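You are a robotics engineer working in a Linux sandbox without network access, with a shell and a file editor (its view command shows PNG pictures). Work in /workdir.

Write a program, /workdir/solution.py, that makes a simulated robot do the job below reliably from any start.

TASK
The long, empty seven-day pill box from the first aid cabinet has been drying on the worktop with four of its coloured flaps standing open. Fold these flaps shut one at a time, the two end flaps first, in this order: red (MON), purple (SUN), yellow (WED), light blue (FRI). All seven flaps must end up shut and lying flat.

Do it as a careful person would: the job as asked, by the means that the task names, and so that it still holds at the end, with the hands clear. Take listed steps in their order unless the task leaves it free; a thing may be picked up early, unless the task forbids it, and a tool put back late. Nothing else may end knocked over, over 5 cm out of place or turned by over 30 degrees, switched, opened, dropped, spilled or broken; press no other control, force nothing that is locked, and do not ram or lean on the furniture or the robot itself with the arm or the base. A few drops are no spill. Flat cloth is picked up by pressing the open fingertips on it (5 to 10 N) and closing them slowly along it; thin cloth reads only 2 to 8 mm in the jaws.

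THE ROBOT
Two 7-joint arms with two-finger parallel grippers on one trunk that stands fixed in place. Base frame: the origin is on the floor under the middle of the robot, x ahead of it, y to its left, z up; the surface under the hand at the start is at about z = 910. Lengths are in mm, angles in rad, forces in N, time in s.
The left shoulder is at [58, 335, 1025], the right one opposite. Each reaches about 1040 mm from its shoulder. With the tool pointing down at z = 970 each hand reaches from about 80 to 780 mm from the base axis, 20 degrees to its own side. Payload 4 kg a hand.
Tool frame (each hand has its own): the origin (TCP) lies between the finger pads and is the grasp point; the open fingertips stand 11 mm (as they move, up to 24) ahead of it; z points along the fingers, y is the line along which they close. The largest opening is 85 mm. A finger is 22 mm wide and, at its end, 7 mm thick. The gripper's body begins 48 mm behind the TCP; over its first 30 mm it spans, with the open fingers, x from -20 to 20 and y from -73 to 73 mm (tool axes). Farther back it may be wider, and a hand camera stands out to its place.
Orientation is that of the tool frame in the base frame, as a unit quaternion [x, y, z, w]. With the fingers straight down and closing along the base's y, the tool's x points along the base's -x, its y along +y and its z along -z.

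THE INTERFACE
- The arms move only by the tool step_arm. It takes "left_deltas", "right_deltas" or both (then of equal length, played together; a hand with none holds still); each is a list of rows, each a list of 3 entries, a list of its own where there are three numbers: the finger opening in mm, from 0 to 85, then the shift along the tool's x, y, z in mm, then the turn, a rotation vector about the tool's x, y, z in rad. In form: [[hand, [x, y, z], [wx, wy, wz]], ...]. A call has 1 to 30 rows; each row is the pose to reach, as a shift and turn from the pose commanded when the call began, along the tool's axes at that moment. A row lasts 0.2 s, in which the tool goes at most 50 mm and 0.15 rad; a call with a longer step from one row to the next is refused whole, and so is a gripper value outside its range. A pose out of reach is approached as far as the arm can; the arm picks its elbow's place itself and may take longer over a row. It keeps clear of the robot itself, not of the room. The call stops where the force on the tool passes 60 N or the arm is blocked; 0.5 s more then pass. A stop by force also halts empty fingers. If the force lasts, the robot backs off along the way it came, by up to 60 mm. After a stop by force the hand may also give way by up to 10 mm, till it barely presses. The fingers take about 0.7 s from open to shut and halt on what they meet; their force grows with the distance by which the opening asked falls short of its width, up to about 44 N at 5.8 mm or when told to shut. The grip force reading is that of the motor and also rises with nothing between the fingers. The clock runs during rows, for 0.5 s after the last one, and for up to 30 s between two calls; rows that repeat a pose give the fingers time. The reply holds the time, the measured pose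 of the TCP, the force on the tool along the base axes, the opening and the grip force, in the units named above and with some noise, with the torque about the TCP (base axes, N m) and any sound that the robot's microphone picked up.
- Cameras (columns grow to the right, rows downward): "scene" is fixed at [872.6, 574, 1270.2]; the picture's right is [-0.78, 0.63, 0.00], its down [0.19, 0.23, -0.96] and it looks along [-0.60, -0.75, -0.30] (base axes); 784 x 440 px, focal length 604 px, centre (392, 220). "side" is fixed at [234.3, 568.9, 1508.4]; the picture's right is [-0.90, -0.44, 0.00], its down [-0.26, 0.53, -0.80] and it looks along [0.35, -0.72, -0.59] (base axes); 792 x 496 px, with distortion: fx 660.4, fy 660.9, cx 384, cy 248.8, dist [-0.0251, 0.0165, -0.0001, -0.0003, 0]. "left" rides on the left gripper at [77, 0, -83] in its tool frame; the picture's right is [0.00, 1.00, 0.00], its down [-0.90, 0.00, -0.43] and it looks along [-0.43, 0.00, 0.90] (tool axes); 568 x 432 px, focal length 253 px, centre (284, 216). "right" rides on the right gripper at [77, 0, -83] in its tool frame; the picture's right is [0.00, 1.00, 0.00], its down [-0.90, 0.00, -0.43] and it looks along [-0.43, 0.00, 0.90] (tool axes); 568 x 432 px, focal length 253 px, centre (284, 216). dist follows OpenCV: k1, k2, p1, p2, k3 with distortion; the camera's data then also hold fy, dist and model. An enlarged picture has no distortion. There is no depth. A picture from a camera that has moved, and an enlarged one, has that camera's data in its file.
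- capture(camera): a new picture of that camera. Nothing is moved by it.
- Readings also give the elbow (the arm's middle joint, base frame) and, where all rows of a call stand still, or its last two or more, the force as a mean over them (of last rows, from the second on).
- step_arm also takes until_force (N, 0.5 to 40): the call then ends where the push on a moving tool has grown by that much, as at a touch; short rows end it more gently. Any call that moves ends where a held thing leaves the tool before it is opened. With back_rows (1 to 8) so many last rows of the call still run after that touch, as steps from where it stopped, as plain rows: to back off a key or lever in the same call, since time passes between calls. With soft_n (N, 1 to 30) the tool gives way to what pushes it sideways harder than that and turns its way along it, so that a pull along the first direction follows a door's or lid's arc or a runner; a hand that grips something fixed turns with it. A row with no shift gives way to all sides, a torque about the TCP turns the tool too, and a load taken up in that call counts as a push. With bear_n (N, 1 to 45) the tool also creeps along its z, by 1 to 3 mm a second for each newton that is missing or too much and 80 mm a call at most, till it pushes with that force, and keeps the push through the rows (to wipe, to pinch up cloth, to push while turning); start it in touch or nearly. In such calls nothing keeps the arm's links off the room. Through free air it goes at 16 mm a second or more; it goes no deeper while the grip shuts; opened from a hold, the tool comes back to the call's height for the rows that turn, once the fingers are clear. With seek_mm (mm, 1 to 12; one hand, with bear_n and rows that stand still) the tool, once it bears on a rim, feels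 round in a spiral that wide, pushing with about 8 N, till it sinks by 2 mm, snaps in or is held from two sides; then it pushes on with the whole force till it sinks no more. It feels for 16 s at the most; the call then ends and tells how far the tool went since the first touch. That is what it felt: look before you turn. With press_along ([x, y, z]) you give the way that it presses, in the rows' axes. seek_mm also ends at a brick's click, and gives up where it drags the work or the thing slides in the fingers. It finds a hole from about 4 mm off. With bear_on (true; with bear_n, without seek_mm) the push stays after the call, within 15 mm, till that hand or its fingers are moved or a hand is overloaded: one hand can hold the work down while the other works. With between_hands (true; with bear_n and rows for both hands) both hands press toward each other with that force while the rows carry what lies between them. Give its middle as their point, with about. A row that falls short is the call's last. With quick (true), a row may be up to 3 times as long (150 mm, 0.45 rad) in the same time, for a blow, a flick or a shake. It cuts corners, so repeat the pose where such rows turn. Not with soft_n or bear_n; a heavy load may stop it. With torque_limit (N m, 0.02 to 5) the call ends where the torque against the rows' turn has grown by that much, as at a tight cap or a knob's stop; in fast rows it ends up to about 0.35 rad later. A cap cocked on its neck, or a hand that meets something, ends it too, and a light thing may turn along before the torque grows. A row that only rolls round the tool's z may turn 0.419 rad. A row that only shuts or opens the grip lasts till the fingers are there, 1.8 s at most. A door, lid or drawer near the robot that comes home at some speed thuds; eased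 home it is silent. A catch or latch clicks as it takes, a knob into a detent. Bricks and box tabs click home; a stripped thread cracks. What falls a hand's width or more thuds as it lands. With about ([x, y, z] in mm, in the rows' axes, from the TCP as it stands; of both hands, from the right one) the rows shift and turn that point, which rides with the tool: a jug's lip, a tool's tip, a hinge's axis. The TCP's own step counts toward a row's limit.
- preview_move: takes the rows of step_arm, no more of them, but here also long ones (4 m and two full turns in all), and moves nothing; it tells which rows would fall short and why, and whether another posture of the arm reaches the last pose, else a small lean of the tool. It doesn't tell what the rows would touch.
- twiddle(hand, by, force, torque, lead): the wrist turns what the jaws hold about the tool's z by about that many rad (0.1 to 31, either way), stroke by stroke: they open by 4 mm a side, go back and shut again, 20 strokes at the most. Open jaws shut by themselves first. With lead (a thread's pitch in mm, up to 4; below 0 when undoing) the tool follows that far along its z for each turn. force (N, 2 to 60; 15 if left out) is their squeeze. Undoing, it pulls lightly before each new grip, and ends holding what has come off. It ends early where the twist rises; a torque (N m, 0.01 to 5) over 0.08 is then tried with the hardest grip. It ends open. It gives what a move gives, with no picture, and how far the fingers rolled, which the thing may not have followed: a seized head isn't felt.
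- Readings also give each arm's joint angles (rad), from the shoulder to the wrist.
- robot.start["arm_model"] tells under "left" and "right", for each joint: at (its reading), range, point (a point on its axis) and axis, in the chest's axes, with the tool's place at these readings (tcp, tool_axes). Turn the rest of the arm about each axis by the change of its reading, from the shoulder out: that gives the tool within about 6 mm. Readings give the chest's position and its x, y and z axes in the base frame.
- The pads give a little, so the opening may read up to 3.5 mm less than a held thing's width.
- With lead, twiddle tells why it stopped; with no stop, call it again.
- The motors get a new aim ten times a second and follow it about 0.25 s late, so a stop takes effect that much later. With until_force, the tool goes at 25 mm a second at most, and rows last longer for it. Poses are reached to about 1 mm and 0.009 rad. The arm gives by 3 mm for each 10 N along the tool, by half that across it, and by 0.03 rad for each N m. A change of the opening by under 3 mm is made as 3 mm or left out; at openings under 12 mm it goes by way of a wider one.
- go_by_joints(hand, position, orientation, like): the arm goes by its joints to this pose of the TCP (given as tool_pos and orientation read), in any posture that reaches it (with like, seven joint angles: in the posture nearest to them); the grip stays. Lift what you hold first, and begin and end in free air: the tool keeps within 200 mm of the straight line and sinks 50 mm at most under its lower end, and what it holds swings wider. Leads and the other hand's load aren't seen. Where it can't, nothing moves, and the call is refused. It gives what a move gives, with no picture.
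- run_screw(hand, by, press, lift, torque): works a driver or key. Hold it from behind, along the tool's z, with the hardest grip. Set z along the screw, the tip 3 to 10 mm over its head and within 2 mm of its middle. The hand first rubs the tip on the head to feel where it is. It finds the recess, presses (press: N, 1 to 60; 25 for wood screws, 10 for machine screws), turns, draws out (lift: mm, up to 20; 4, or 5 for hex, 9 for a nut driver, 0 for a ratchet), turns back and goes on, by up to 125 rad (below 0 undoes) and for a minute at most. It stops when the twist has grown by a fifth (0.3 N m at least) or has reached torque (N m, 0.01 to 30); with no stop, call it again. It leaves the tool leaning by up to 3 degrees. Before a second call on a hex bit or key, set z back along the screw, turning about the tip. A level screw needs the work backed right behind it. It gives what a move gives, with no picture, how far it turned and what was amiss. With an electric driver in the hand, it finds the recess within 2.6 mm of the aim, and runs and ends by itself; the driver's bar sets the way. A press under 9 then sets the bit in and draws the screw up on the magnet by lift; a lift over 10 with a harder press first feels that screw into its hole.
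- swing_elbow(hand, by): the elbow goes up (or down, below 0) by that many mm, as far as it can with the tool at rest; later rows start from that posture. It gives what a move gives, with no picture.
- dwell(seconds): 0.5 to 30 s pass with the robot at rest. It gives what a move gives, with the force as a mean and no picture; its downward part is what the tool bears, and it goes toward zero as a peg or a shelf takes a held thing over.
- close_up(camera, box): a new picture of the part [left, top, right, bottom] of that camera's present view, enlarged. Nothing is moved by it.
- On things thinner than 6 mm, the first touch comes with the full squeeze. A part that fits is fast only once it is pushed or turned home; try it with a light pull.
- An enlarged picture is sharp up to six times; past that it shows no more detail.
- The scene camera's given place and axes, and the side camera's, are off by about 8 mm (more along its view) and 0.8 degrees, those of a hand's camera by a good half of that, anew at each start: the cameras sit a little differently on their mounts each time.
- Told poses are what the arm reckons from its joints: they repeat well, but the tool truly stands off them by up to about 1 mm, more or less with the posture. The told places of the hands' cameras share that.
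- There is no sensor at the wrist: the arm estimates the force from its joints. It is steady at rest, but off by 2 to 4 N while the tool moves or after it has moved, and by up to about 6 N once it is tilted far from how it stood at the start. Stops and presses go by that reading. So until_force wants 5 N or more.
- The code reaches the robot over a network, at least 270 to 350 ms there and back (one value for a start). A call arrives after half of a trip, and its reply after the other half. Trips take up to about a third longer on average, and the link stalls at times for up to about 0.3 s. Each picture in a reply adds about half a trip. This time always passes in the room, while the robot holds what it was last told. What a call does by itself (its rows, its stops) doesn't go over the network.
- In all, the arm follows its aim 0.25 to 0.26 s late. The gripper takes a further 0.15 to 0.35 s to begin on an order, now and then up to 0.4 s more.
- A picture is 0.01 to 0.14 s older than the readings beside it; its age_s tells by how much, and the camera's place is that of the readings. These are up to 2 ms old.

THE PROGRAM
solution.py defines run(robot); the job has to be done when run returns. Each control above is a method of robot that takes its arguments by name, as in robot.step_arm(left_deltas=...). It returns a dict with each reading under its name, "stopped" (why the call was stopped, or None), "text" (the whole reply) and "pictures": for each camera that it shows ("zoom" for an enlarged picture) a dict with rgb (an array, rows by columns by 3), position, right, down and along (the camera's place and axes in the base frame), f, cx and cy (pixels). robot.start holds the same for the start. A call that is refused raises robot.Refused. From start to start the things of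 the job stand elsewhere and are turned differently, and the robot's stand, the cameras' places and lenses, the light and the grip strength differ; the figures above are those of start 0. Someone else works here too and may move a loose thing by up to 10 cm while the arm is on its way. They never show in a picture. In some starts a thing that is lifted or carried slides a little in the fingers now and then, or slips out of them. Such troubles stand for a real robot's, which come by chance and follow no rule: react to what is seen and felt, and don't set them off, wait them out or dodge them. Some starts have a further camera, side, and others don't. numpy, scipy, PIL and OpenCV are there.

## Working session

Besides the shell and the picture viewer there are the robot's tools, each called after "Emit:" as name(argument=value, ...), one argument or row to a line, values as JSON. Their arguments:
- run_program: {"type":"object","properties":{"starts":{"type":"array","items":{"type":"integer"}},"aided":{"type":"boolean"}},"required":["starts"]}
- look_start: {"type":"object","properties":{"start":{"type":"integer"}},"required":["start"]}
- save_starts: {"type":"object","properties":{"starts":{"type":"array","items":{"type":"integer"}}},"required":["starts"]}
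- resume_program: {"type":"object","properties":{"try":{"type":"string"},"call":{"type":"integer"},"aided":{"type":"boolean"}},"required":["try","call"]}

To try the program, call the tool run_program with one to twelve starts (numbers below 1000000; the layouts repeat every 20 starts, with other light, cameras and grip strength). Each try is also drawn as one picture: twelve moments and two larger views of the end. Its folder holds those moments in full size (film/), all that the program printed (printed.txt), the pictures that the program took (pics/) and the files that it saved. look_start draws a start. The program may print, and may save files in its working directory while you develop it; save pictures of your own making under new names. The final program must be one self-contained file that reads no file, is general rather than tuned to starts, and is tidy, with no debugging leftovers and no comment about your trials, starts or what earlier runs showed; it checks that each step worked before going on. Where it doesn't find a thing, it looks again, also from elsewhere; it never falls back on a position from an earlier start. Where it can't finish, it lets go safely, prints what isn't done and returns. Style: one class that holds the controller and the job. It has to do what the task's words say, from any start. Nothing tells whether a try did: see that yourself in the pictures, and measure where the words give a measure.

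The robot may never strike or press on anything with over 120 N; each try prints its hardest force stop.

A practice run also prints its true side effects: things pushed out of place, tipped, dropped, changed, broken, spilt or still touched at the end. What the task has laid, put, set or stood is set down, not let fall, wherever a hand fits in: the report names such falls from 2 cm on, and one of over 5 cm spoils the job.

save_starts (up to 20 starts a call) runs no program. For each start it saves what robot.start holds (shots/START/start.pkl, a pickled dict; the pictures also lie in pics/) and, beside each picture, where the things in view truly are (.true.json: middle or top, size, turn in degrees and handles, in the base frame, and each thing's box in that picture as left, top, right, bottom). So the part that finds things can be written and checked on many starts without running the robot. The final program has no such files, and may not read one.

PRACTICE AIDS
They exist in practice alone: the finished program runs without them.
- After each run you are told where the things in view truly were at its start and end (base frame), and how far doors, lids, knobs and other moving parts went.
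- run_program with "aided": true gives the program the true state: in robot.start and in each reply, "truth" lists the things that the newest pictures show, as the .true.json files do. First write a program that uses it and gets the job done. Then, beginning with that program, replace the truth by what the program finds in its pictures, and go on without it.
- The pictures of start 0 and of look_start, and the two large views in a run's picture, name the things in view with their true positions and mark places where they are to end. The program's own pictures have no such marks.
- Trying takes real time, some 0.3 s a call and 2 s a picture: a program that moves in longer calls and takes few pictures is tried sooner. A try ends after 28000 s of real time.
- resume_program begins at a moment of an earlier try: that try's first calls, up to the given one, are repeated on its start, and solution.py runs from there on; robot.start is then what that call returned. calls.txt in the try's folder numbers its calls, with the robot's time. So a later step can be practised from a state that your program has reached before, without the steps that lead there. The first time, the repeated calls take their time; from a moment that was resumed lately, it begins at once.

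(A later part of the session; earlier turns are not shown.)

View /workdir/v/m_scene0.jpg

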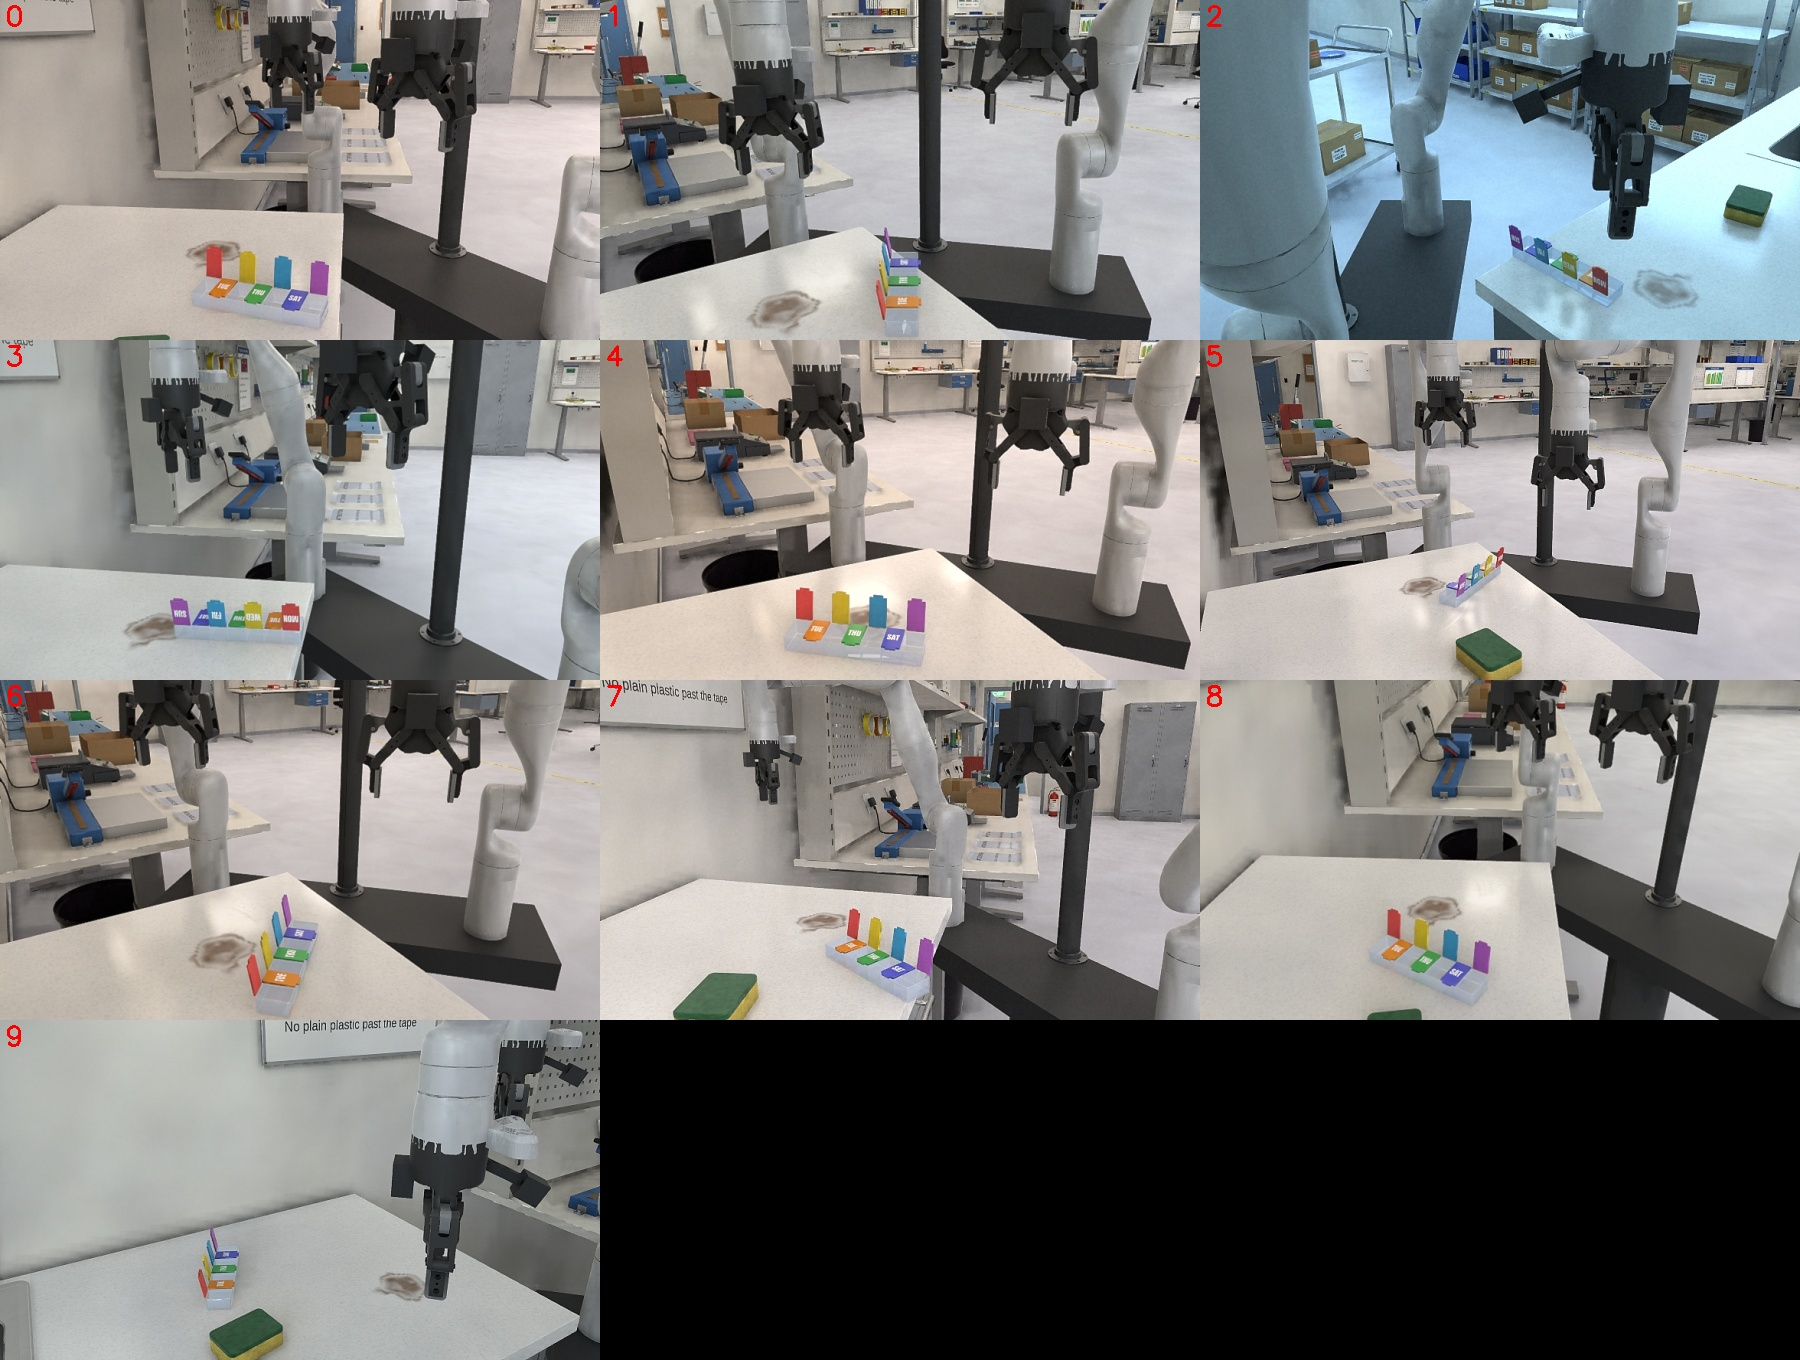

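View /workdir/v/m_scene1.jpg

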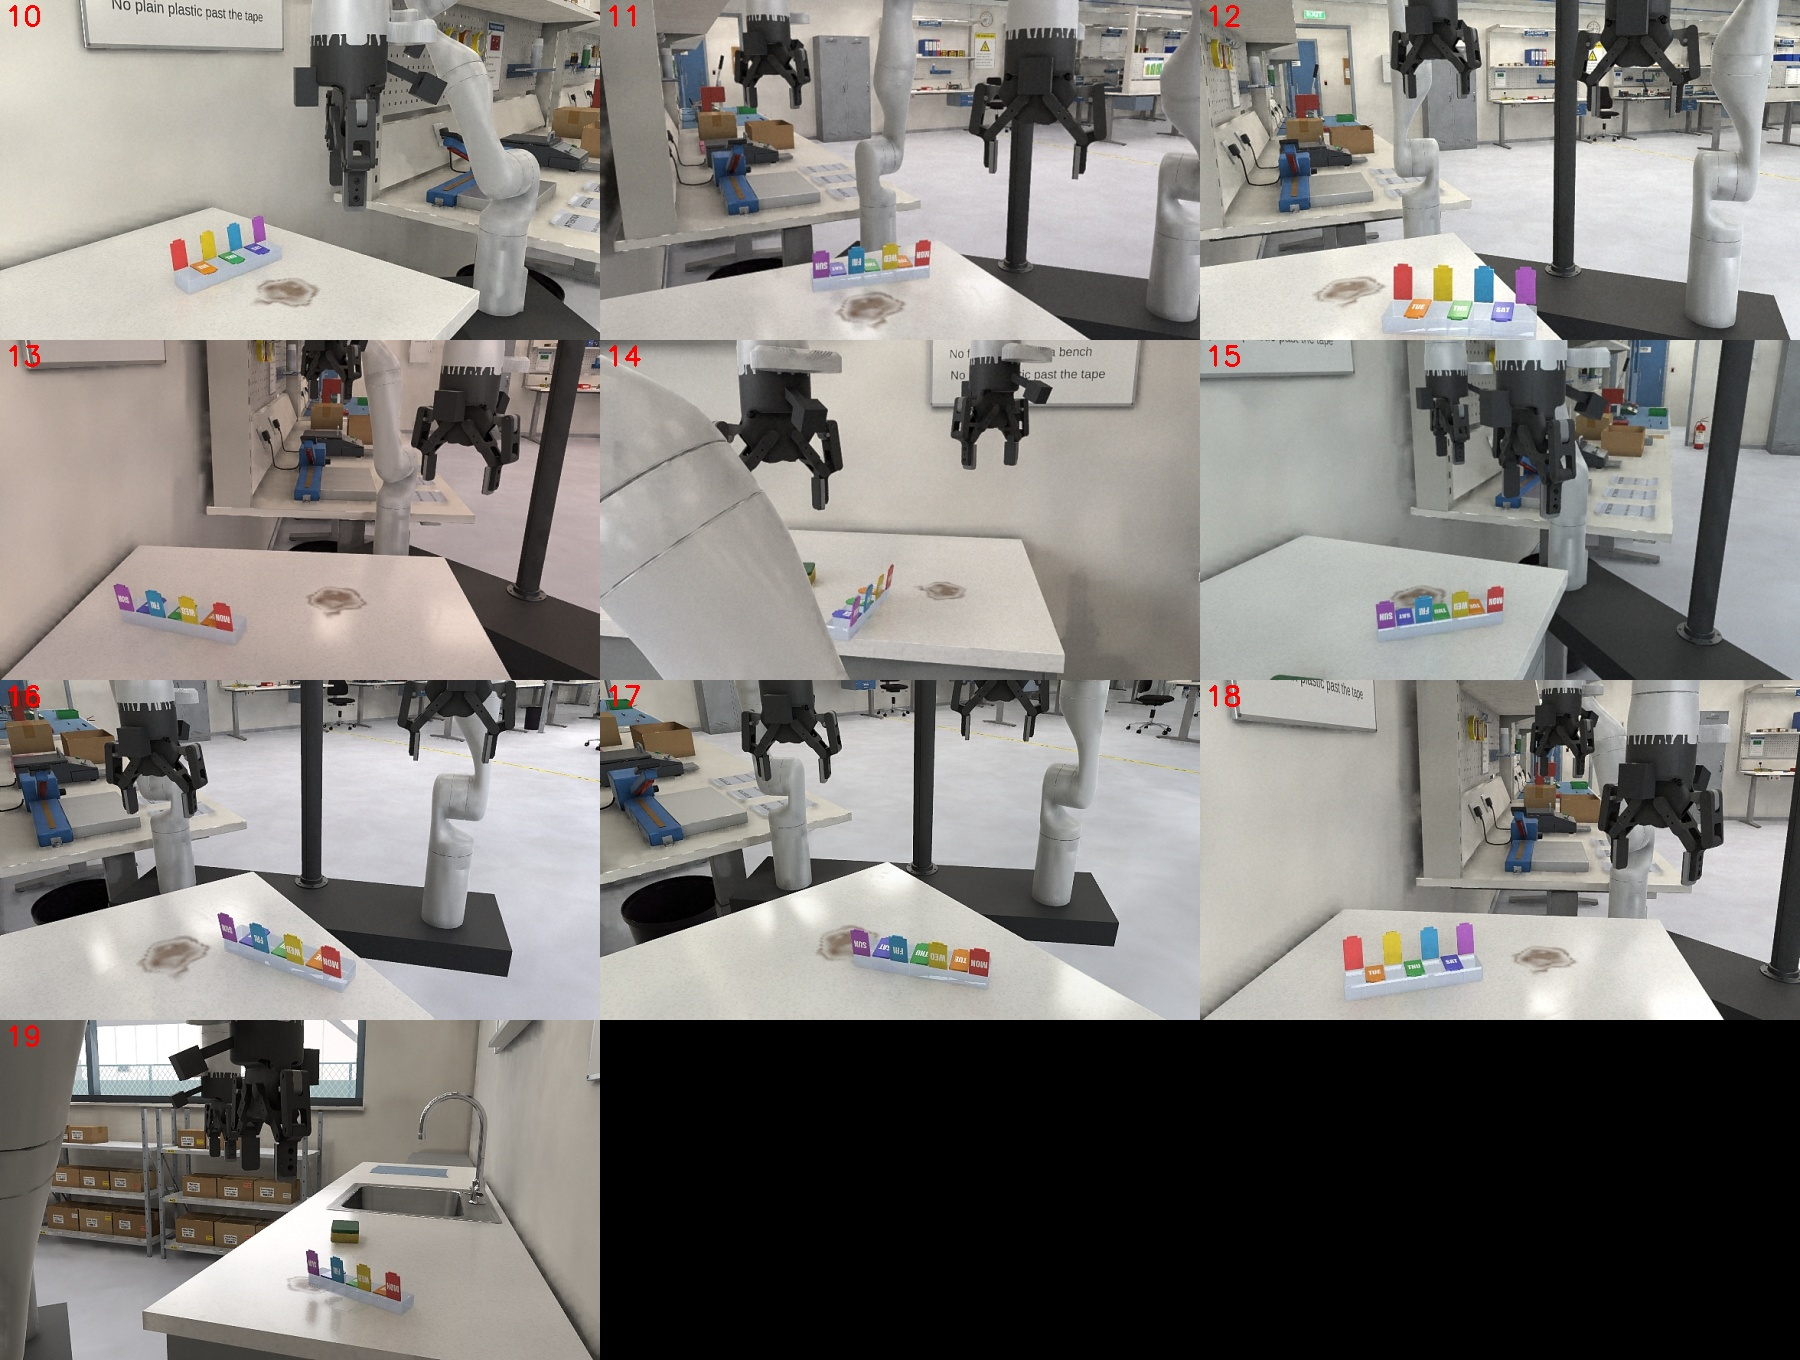

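View /workdir/v/m_left0.jpg

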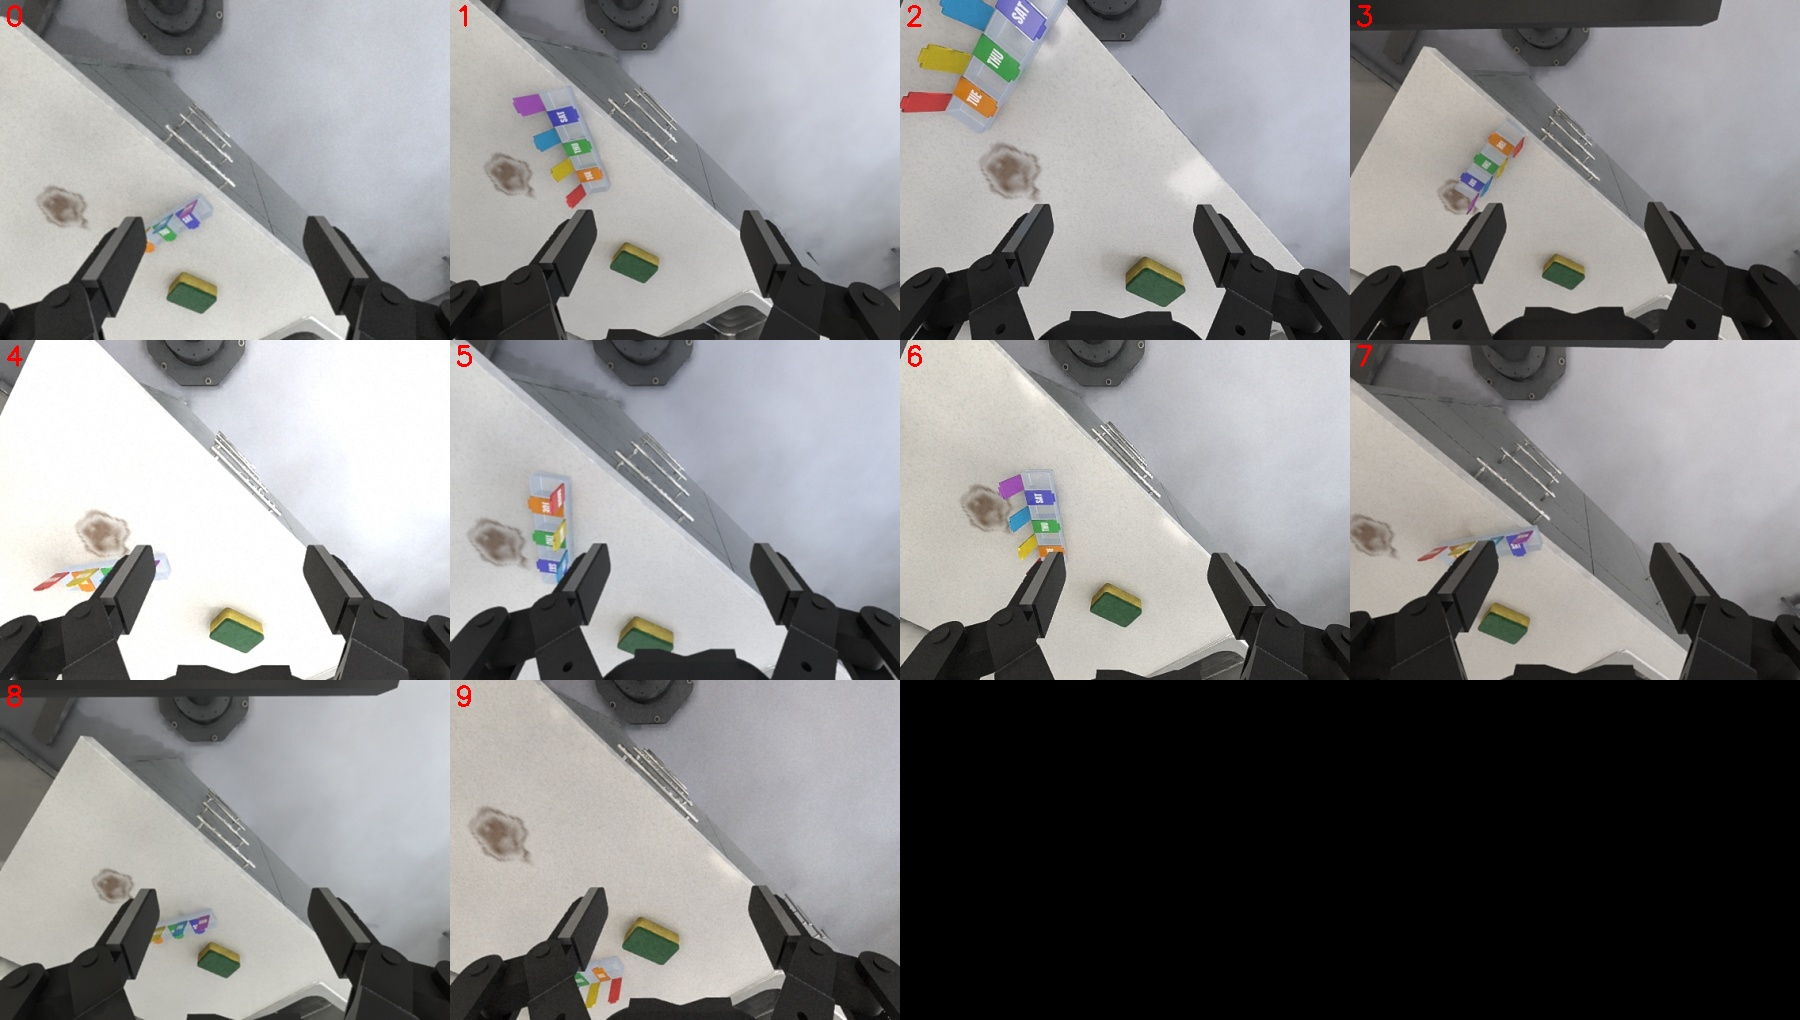

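View /workdir/v/m_right1.jpg

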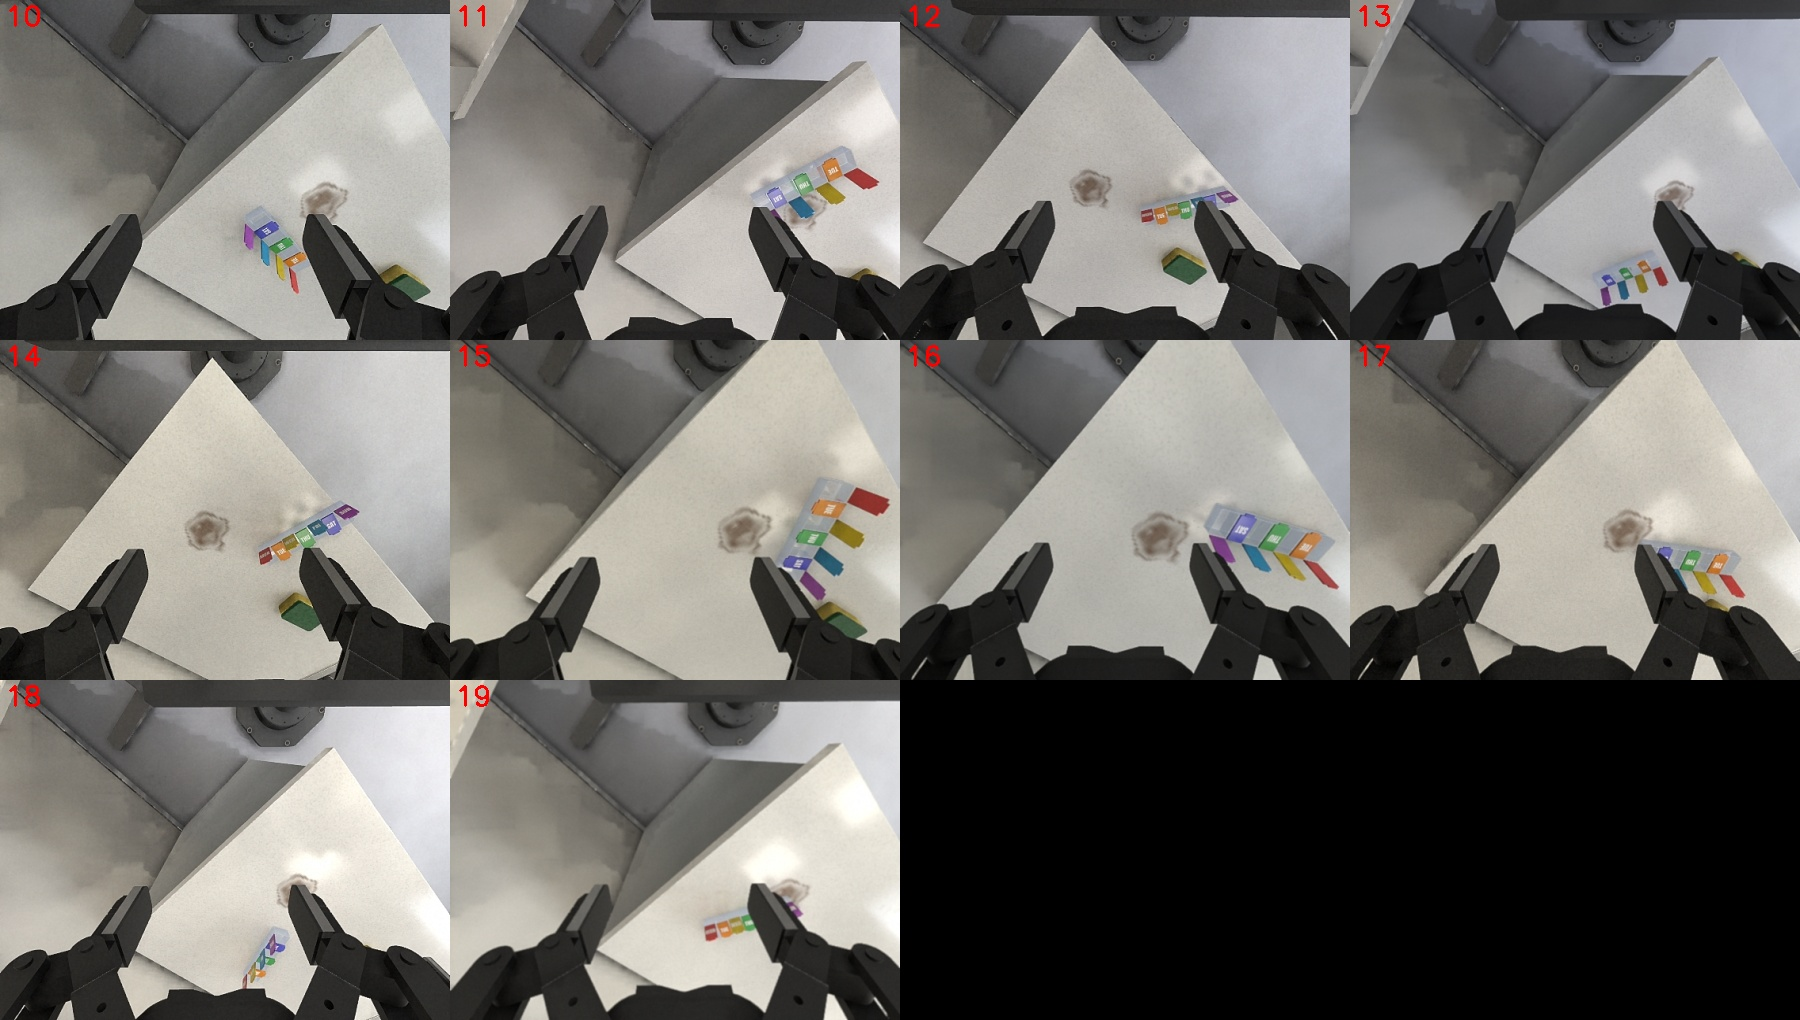

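```bash
cd /workdir; cat > lib.py <<'E'
import numpy as np, pickle
from scipy.spatial.transform import Rotation as Rot
class Base:
    def __init__(s, robot):
        s.r=robot; s.last=robot.start
        s.cmd={h:s.pose(h) for h in ('left','right')}
        s.grip={h:85 for h in ('left','right')}
    def pose(s,h):
        return np.array(s.last[h+'_tool_pos'],float), Rot.from_quat(s.last[h+'_orientation']).as_matrix()
    def rows(s,h,poses,grip):
        p0,R0=s.cmd[h]
        return [[float(grip),(R0.T@(p-p0)).tolist(),Rot.from_matrix(R0.T@R).as_rotvec().tolist()] for p,R in poses]
    def path(s,a,b,mm=45,rad=0.13):
        rv=Rot.from_matrix(a[1].T@b[1]).as_rotvec()
        n=max(1,int(np.ceil(max(np.linalg.norm(b[0]-a[0])/mm,np.linalg.norm(rv)/rad))))
        return [(a[0]+(b[0]-a[0])*i/n, a[1]@Rot.from_rotvec(rv*i/n).as_matrix()) for i in range(1,n+1)]
    def play(s,h,poses,grip=None,**kw):
        if grip is not None: s.grip[h]=grip
        for i in range(0,len(poses),30):
            ch=poses[i:i+30]
            s.last=s.r.step_arm(**{h+'_deltas':s.rows(h,ch,s.grip[h])},**kw)
            s.cmd[h]=ch[-1]
            if s.last['stopped']:
                print('STOPPED',s.last['stopped']); s.cmd[h]=s.pose(h); return False
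        return True
    def go(s,h,p,R=None,grip=None,mm=45,**kw):
        R=s.cmd[h][1] if R is None else R
        return s.play(h,s.path(s.cmd[h],(np.array(p,float),R),mm),grip,**kw)
def down(y):
    y=np.array([y[0],y[1],0.]); y/=np.linalg.norm(y); z=np.array([0,0,-1.])
    return np.column_stack([np.cross(y,z),y,z])
E
cat > exp.py <<'E'
def run(robot):
    s=Base(robot)
    box=[t for t in robot.start['truth'] if t['name']=='pill box'][0]
    c=np.array(box['centre']); a=np.radians(box['yaw']); u=np.array([np.cos(a),np.sin(a),0]); f=np.array([u[1],-u[0],0]); Z=np.array([0,0,1.])
    def show(tag):
        L=s.last
        tr=L.get('truth',[])
        print(tag,'t',L['t'],'pos',L[h+'_tool_pos'],'err',np.round(s.pose(h)[0]-s.cmd[h][0],1),'F',L[h+'_force'],'w',L[h+'_width'],[ (t['centre'],t['yaw'],t['tilt']) for t in tr if t['name']=='pill box'],[t['now'] for t in tr if t['name']=='flip'], [l for l in L['text'].split('\n') if 'sound' in l or 'hear' in l])
    h='right'
    s.go('left',[350,330,1150])
    print(s.last['text']); print(s.last.keys(), s.last['pictures'].keys())
    R=down(f)
    hinge=c-78*u-22*f+12*Z
    s.go(h,hinge-30*f+130*Z,R,grip=0); show('above')
    print(s.last['text'])
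    # point = leading lower corner of the finger
    def tcp(q): return q-7*f+24*Z
    r=34
    P=lambda deg: tcp(hinge+r*(np.cos(np.radians(deg))*f+np.sin(np.radians(deg))*Z))
    s.go(h,P(125)); show('behind')
    for d in (105,95,85,70,55,40,25,15,10,6,3,0,-3):
        s.go(h,P(d),mm=3); show(str(d))
        if d in (85,25,0): robot.close_up(camera='scene',box=[200,280,480,437])
    s.go(h,s.cmd[h][0]+80*Z); show('up')
    print(s.last['text'])
E
cat lib.py exp.py > solution.py
```

```text
(no output)
```

Emit:
run_program(
  starts=[4],
  aided=true,
)

```text
start 4: the program ran to its end; ended at 26 s after 20 calls; force stops 0; side effects: none; picture: runs/002_start4/film.png
truly, at the start (base frame, mm): flip middle [600.0, -138.0, 955.0], turned to 100.0 degrees (shut 0.0, open 125.0); flip middle [576.0, 16.0, 955.0], turned to 100.0 degrees (shut 0.0, open 125.0); flip middle [592.0, -87.0, 955.0], turned to 100.0 degrees (shut 0.0, open 125.0); flip middle [584.0, -36.0, 955.0], turned to 100.0 degrees (shut 0.0, open 125.0); flip middle [606.0, -6.0, 934.0], turned to -0.0 degrees (shut 0.0, open 125.0); flip middle [622.0, -109.0, 934.0], turned to -0.0 degrees (shut 0.0, open 125.0); flip middle [614.0, -57.0, 934.0], turned to -0.0 degrees (shut 0.0, open 125.0); pill box middle [613.0, -57.0, 921.0], turned 99.0 degrees; sponge middle [764.0, 155.0, 926.0]; top drawer middle [661.0, 5.0, 787.0], slid to 0.0 (shut 0.0, open 475.0)
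truly, at the end (base frame, mm): flip middle [627.0, -134.0, 934.0], turned to -0.0 degrees (shut 0.0, open 125.0); flip middle [576.0, 16.0, 955.0], turned to 100.0 degrees (shut 0.0, open 125.0); flip middle [592.0, -87.0, 955.0], turned to 100.0 degrees (shut 0.0, open 125.0); flip middle [584.0, -36.0, 955.0], turned to 100.0 degrees (shut 0.0, open 125.0); flip middle [623.0, -109.0, 934.0], turned to -0.0 degrees (shut 0.0, open 125.0); flip middle [614.0, -57.0, 934.0], turned to -0.0 degrees (shut 0.0, open 125.0); pill box middle [613.0, -57.0, 921.0], turned 99.0 degrees; flip middle [606.0, -6.0, 934.0], turned to -0.0 degrees (shut 0.0, open 125.0); top drawer middle [661.0, 5.0, 787.0], slid to 0.0 (shut 0.0, open 475.0); sponge middle [764.0, 155.0, 926.0]; second drawer middle [661.0, 5.0, 641.0], slid to 0.0 (shut 0.0, open 475.0)
truly, parts that move: flip turns from 0 (shut) to 125 (open) degrees: 100 at the start, 100 to 100 on the way, 100 at the end; flip turns from 0 (shut) to 125 (open) degrees: 100 at the start, 100 to 100 on the way, 100 at the end; flip turns from 0 (shut) to 125 (open) degrees: 100 at the start, 100 to 100 on the way, 100 at the end; flip turns from 0 (shut) to 125 (open) degrees: 100 at the start, 100 to 100 on the way, 100 at the end; flip turns from 0 (shut) to 125 (open) degrees: -0 at the start, -0 to -0 on the way, -0 at the end; flip turns from 0 (shut) to 125 (open) degrees: -0 at the start, -0 to -0 on the way, -0 at the end; flip turns from 0 (shut) to 125 (open) degrees: -0 at the start, -0 to -0 on the way, -0 at the end; top drawer slides from 0 (shut) to 475 (open) mm: 0 at the start, 0 to 0 on the way, 0 at the end
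 99.0, 0)] [66.9, 100.0, 100.0, 100.0, -0.0, -0.0, -0.0] []
55 t 15.2 pos [616.1, -135.3, 985.1] err [0.3 0.2 0.2] F [-2.2, 0.2, 0.0] w 0.0 [([613.0, -57.0, 921.0], 99.0, 0)] [54.0, 100.0, 100.0, 100.0, -0.0, -0.0, -0.0] []
40 t 16.6 pos [622.4, -134.3, 978.6] err [ 0.1  0.2 -0.3] F [-2.3, -0.1, 0.2] w 0.0 [([613.0, -57.0, 921.0], 99.0, 0)] [39.4, 100.0, 100.0, 100.0, -0.0, -0.0, -0.0] []
25 t 18.0 pos [626.9, -133.0, 971.2] err [-0.1  0.8 -0.2] F [-0.6, 0.4, -0.1] w 0.0 [([613.0, -57.0, 921.0], 99.0, 0)] [23.3, 100.0, 100.0, 100.0, -0.0, -0.0, -0.0] []
15 t 19.6 pos [629.5, -133.1, 965.6] err [ 0.5  0.3 -0.2] F [-0.5, -0.3, -0.8] w 0.0 [([613.0, -57.0, 921.0], 99.0, 0)] [11.6, 100.0, 100.0, 100.0, -0.0, -0.0, -0.0] []
10 t 20.6 pos [629.2, -133.3, 962.8] err [-0.4  0.  -0.1] F [-0.5, -0.6, 0.4] w 0.0 [([613.0, -57.0, 921.0], 99.0, 0)] [6.0, 100.0, 100.0, 100.0, -0.0, -0.0, -0.0] []
6 t 21.6 pos [630.1, -132.7, 960.6] err [0.1 0.6 0. ] F [-0.4, -1.3, 0.8] w 0.0 [([613.0, -57.0, 921.0], 99.0, 0)] [-0.0, 100.0, 100.0, 100.0, -0.0, -0.0, -0.0] []
3 t 22.6 pos [630.0, -132.8, 959.4] err [-0.1  0.5  0.6] F [-0.6, -1.1, 3.0] w 0.0 [([613.0, -57.0, 921.0], 99.0, 0)] [-0.0, 100.0, 100.0, 100.0, -0.0, -0.0, -0.0] []
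0 t 23.6 pos [630.0, -132.8, 959.4] err [-0.1  0.5  2.4] F [-1.2, -1.5, 6.3] w 0.0 [([613.0, -57.0, 921.0], 99.0, 0)] [-0.0, 100.0, 100.0, 100.0, -0.0, -0.0, -0.0] []
-3 t 25.1 pos [630.0, -132.8, 959.3] err [-0.1  0.5  4.1] F [-1.7, -1.7, 7.8] w 0.0 [([613.0, -57.0, 921.0], 99.0, 0)] [-0.0, 100.0, 100.0, 100.0, -0.0, -0.0, -0.0] []
up t 26.2 pos [630.2, -132.5, 1035.2] err [ 0.1  0.8 -0. ] F [-0.9, 0.2, -2.0] w 0.0 [([613.0, -57.0, 921.0], 99.0, 0)] [-0.0, 100.0, 100.0, 100.0, -0.0, -0.0, -0.0] []
t: 26.2
left_tool_pos: [350.0, 329.8, 1150.4]
left_orientation: [0.001, 1.0, 0.0, 0.0]
left_force: [-0.5, 0.2, 0.3]
left_ft_torque: [0.19, -0.15, -0.05]
left_width: 85.3
left_grip_force: 0.1
left_joint angles: [-1.26, 0.49, -1.944, 1.555, 0.463, 1.758, 2.508]
left_elbow: [105.0, 518.0, 1398.9]
right_tool_pos: [630.2, -132.5, 1035.2]
right_orientation: [0.649, 0.761, 0.002, 0.0]
right_force: [-0.9, 0.2, -2.0]
right_ft_torque: [-0.03, -0.19, 0.01]
right_width: 0.0
right_grip_force: 32.2
right_joint angles: [0.105, 0.831, -0.688, 0.759, 0.49, 1.662, 1.171]
right_elbow: [367.0, -304.0, 1311.0]
right joints allow a turn about the tool's z of: [4.538, -2.094]
chest position: [0.0, -0.1, 1024.8]
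chest axes: [[1.0, 0.0, -0.0001], [0.0, 1.0, 0.0], [0.0001, 0.0, 1.0]]
```

```bash
cd /workdir; ls runs runs/002_start4 runs/002_start4/*/ | head -70; cut -c1-260 runs/002_start4/printed.txt | head -70; cat runs/002_start4/calls.txt | cut -c1-200
```

```text
runs:
002_start4

runs/002_start4:
calls.txt
film
film.png
pics
printed.txt
solution.py

runs/002_start4/film/:
00_0s.png
01_0s.png
02_7s.png
03_7s.png
04_12s.png
05_12s.png
06_18s.png
07_18s.png
08_24s.png
09_24s.png
10_26s.png
11_26s.png

runs/002_start4/pics/:
000_left.json
000_left.png
000_right.json
000_right.png
000_scene.json
000_scene.png
000_side.json
000_side.png
009_zoom.json
009_zoom.png
015_zoom.json
015_zoom.png
022_zoom.json
022_zoom.png
t: 3.4
left_tool_pos: [349.7, 329.5, 1150.4]
left_orientation: [0.001, 1.0, -0.002, 0.003]
left_force: [-0.7, -0.9, 0.1]
left_ft_torque: [0.28, -0.13, -0.01]
left_width: 85.3
left_grip_force: 0.1
left_joint angles: [-1.269, 0.492, -1.953, 1.559, 0.463, 1.752, 2.506]
left_elbow: [103.9, 519.1, 1397.9]
right_tool_pos: [413.1, -203.3, 1114.0]
right_orientation: [0.002, 1.0, 0.0, 0.0]
right_force: [-0.4, -0.4, -0.3]
right_ft_torque: [0.03, -0.11, 0.01]
right_width: 85.3
right_grip_force: 0.0
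right_joint angles: [-0.56, 0.398, -1.339, 1.454, 0.387, 1.59, 2.386]
right_elbow: [188.0, -422.0, 1415.0]
left joints allow a turn about the tool's z of: [1.047, -6.109]
chest position: [-0.1, -0.1, 1024.8]
chest axes: [[1.0, 0.0001, 0.0], [-0.0001, 1.0, 0.0], [0.0, 0.0, 1.0]]
dict_keys(['stopped', 'text', 't', 'left_tool_pos', 'left_orientation', 'left_force', 'left_ft_torque', 'left_width', 'left_grip_force', 'left_joint angles', 'left_elbow', 'right_tool_pos', 'right_orientation', 'right_force', 'right_ft_torque', 'right_width', 
above t 6.6 pos [573.8, -142.1, 1062.7] err [-0.   0.1 -0.3] F [0.6, -0.8, 0.1] w 0.0 [([613.0, -57.0, 921.0], 99.0, 0)] [100.0, 100.0, 100.0, 100.0, -0.0, -0.0, -0.0] []
t: 6.6
left_tool_pos: [349.9, 329.9, 1150.4]
left_orientation: [0.001, 1.0, 0.0, 0.0]
left_force: [0.0, -0.1, -0.7]
left_ft_torque: [0.21, -0.13, 0.02]
left_width: 85.3
left_grip_force: 0.0
left_joint angles: [-1.26, 0.49, -1.944, 1.555, 0.463, 1.758, 2.508]
left_elbow: [105.0, 518.0, 1398.9]
right_tool_pos: [573.8, -142.1, 1062.7]
right_orientation: [0.649, 0.76, 0.001, 0.001]
right_force: [0.6, -0.8, 0.1]
right_ft_torque: [0.02, 0.1, -0.06]
right_width: 0.0
right_grip_force: 33.1
right_joint angles: [0.028, 0.681, -0.738, 0.977, 0.438, 1.618, 1.107]
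right_elbow: [322.0, -330.0, 1353.9]
right joints allow a turn about the tool's z of: [4.538, -2.269]
chest position: [-0.1, -0.1, 1024.8]
chest axes: [[1.0, 0.0, 0.0], [0.0, 1.0, 0.0], [0.0, 0.0, 1.0]]
behind t 7.8 pos [576.8, -140.7, 985.9] err [-0.5  0.9  1. ] F [-0.4, 0.1, -0.2] w 0.0 [([613.0, -57.0, 921.0], 99.0, 0)] [100.0, 100.0, 100.0, 100.0, -0.0, -0.0, -0.0] []
105 t 9.4 pos [588.1, -139.3, 989.2] err [ 0.2  0.7 -0.6] F [-1.4, -0.3, -0.9] w 0.0 [([613.0, -57.0, 921.0], 99.0, 0)] [93.2, 100.0, 100.0, 100.0, -0.0, -0.0, -0.0] []
95 t 10.6 pos [593.2, -138.4, 990.9] err [-0.4  0.6  0. ] F [-0.4, -1.4, -0.2] w 0.0 [([613.0, -57.0, 921.0], 99.0, 0)] [86.7, 100.0, 100.0, 100.0, -0.0, -0.0, -0.0] []
85 t 11.8 pos [599.5, -137.8, 991.0] err [0.  0.3 0.1] F [-0.8, 0.1, -1.2] w 0.0 [([613.0, -57.0, 921.0], 99.0, 0)] [78.5, 100.0, 100.0, 100.0, -0.0, -0.0, -0.0] []
70 t 13.6 pos [607.9, -136.2, 989.0] err [-0.1  0.6  0.1] F [-2.6, 0.7, -1.1] w 0.0 [([613.0, -57.0, 921.0], 99.0, 0)] [66.9, 100.0, 100.0, 100.0, -0.0, -0.0, -0.0] []
55 t 15.2 pos [616.1, -135.3, 985.1] err [0.3 0.2 0.2] F [-2.2, 0.2, 0.0] w 0.0 [([613.0, -57.0, 921.0], 99.0, 0)] [54.0, 100.0, 100.0, 100.0, -0.0, -0.0, -0.0] []
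40 t 16.6 pos [622.4, -134.3, 978.6] err [ 0.1  0.2 -0.3] F [-2.3, -0.1, 0.2] w 0.0 [([613.0, -57.0, 921.0], 99.0, 0)] [39.4, 100.0, 100.0, 100.0, -0.0, -0.0, -0.0] []
25 t 18.0 pos [626.9, -133.0, 971.2] err [-0.1  0.8 -0.2] F [-0.6, 0.4, -0.1] w 0.0 [([613.0, -57.0, 921.0], 99.0, 0)] [23.3, 100.0, 100.0, 100.0, -0.0, -0.0, -0.0] []
15 t 19.6 pos [629.5, -133.1, 965.6] err [ 0.5  0.3 -0.2] F [-0.5, -0.3, -0.8] w 0.0 [([613.0, -57.0, 921.0], 99.0, 0)] [11.6, 100.0, 100.0, 100.0, -0.0, -0.0, -0.0] []
10 t 20.6 pos [629.2, -133.3, 962.8] err [-0.4  0.  -0.1] F [-0.5, -0.6, 0.4] w 0.0 [([613.0, -57.0, 921.0], 99.0, 0)] [6.0, 100.0, 100.0, 100.0, -0.0, -0.0, -0.0] []
6 t 21.6 pos [630.1, -132.7, 960.6] err [0.1 0.6 0. ] F [-0.4, -1.3, 0.8] w 0.0 [([613.0, -57.0, 921.0], 99.0, 0)] [-0.0, 100.0, 100.0, 100.0, -0.0, -0.0, -0.0] []
3 t 22.6 pos [630.0, -132.8, 959.4] err [-0.1  0.5  0.6] F [-0.6, -1.1, 3.0] w 0.0 [([613.0, -57.0, 921.0], 99.0, 0)] [-0.0, 100.0, 100.0, 100.0, -0.0, -0.0, -0.0] []
0 t 23.6 pos [630.0, -132.8, 959.4] err [-0.1  0.5  2.4] F [-1.2, -1.5, 6.3] w 0.0 [([613.0, -57.0, 921.0], 99.0, 0)] [-0.0, 100.0, 100.0, 100.0, -0.0, -0.0, -0.0] []
-3 t 25.1 pos [630.0, -132.8, 959.3] err [-0.1  0.5  4.1] F [-1.7, -1.7, 7.8] w 0.0 [([613.0, -57.0, 921.0], 99.0, 0)] [-0.0, 100.0, 100.0, 100.0, -0.0, -0.0, -0.0] []
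up t 26.2 pos [630.2, -132.5, 1035.2] err [ 0.1  0.8 -0. ] F [-0.9, 0.2, -2.0] w 0.0 [([613.0, -57.0, 921.0], 99.0, 0)] [-0.0, 100.0, 100.0, 100.0, -0.0, -0.0, -0.0] []
t: 26.2
left_tool_pos: [350.0, 329.8, 1150.4]
left_orientation: [0.001, 1.0, 0.0, 0.0]
left_force: [-0.5, 0.2, 0.3]
left_ft_torque: [0.19, -0.15, -0.05]
left_width: 85.3
left_grip_force: 0.1
left_joint angles: [-1.26, 0.49, -1.944, 1.555, 0.463, 1.758, 2.508]
left_elbow: [105.0, 518.0, 1398.9]
right_tool_pos: [630.2, -132.5, 1035.2]
right_orientation: [0.649, 0.761, 0.002, 0.0]
right_force: [-0.9, 0.2, -2.0]
right_ft_torque: [-0.03, -0.19, 0.01]
1 3.4 s step_arm
2 6.6 s step_arm
3 7.8 s step_arm
4 9.4 s step_arm
5 10.6 s step_arm
6 11.8 s step_arm
7 12.1 s close_up
8 13.6 s step_arm
9 15.2 s step_arm
10 16.6 s step_arm
11 18.0 s step_arm
12 18.3 s close_up
13 19.6 s step_arm
14 20.6 s step_arm
15 21.6 s step_arm
16 22.6 s step_arm
17 23.6 s step_arm
18 23.9 s close_up
19 25.1 s step_arm
20 26.2 s step_arm
```

View /workdir/runs/002_start4/film.png

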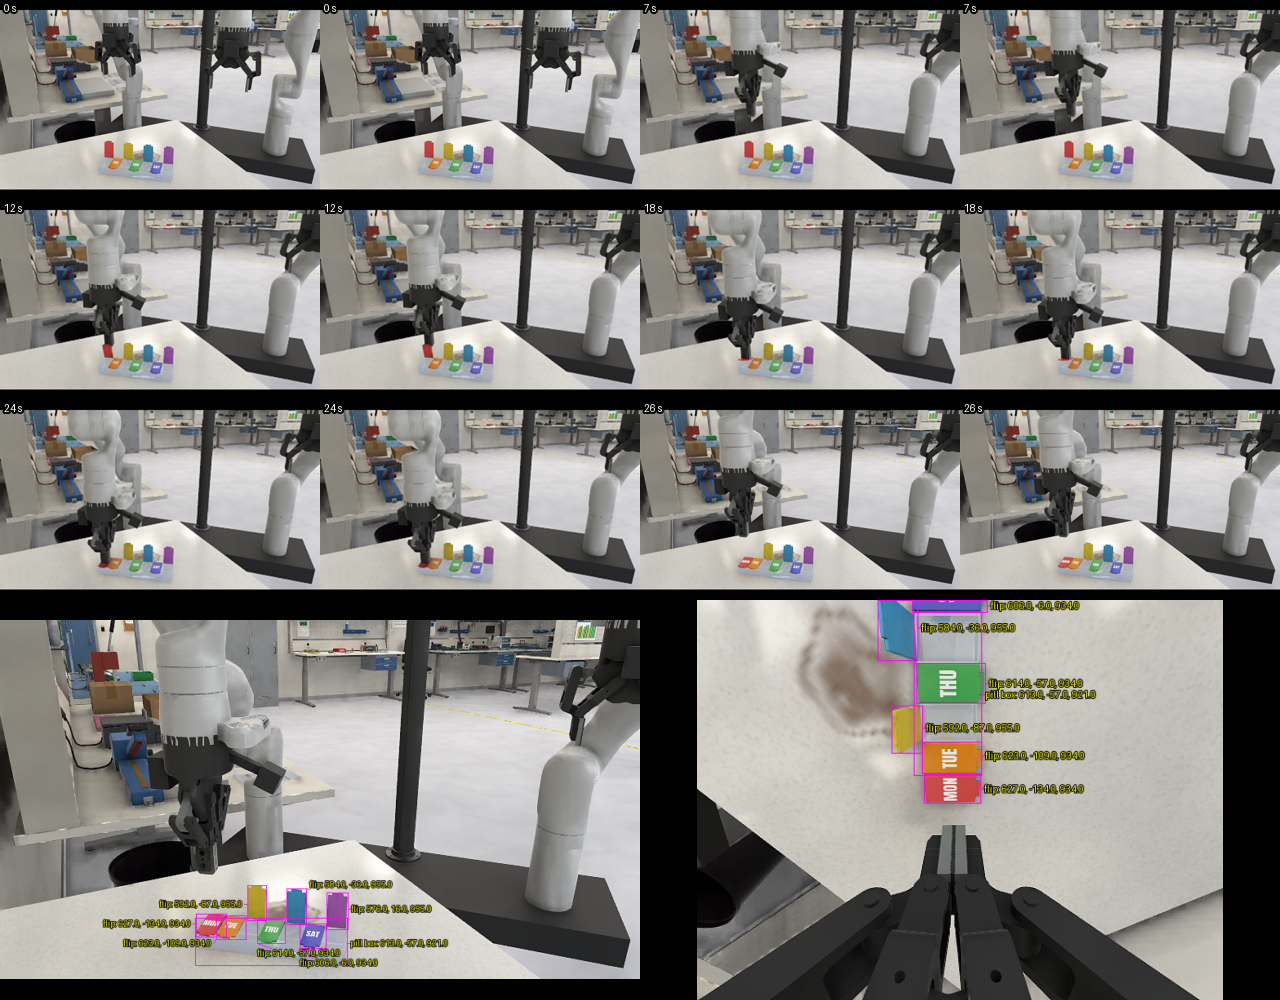

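```bash
cd /workdir; python3 -c "
import cv2,numpy as np
ims=[cv2.imread(f'runs/002_start4/pics/{n}_zoom.png') for n in ('009','015','022')]
print([i.shape for i in ims]); cv2.imwrite('v/a.jpg',np.vstack(ims))"; cat runs/002_start4/pics/009_zoom.json; grep -n dict_keys runs/002_start4/printed.txt
```

```text
[(440, 784, 3), (440, 784, 3), (440, 784, 3)]
{"position": [1082.6, 163.4, 1282.6], "right": [-0.3199, 0.9475, 0.0], "down": [0.3045, 0.1028, -0.9469], "along": [-0.8972, -0.3029, -0.3214], "f": 1692.4, "cx": 537.6, "cy": -167.8, "age_s": 0.021}21:dict_keys(['stopped', 'text', 't', 'left_tool_pos', 'left_orientation', 'left_force', 'left_ft_torque', 'left_width', 'left_grip_force', 'left_joint angles', 'left_elbow', 'right_tool_pos', 'right_orientation', 'right_force', 'right_ft_torque', 'right_width', 'right_grip_force', 'right_joint angles', 'right_elbow', "left joints allow a turn about the tool's z of", 'chest position', 'chest axes', 'truth', 'pictures']) dict_keys([])
```

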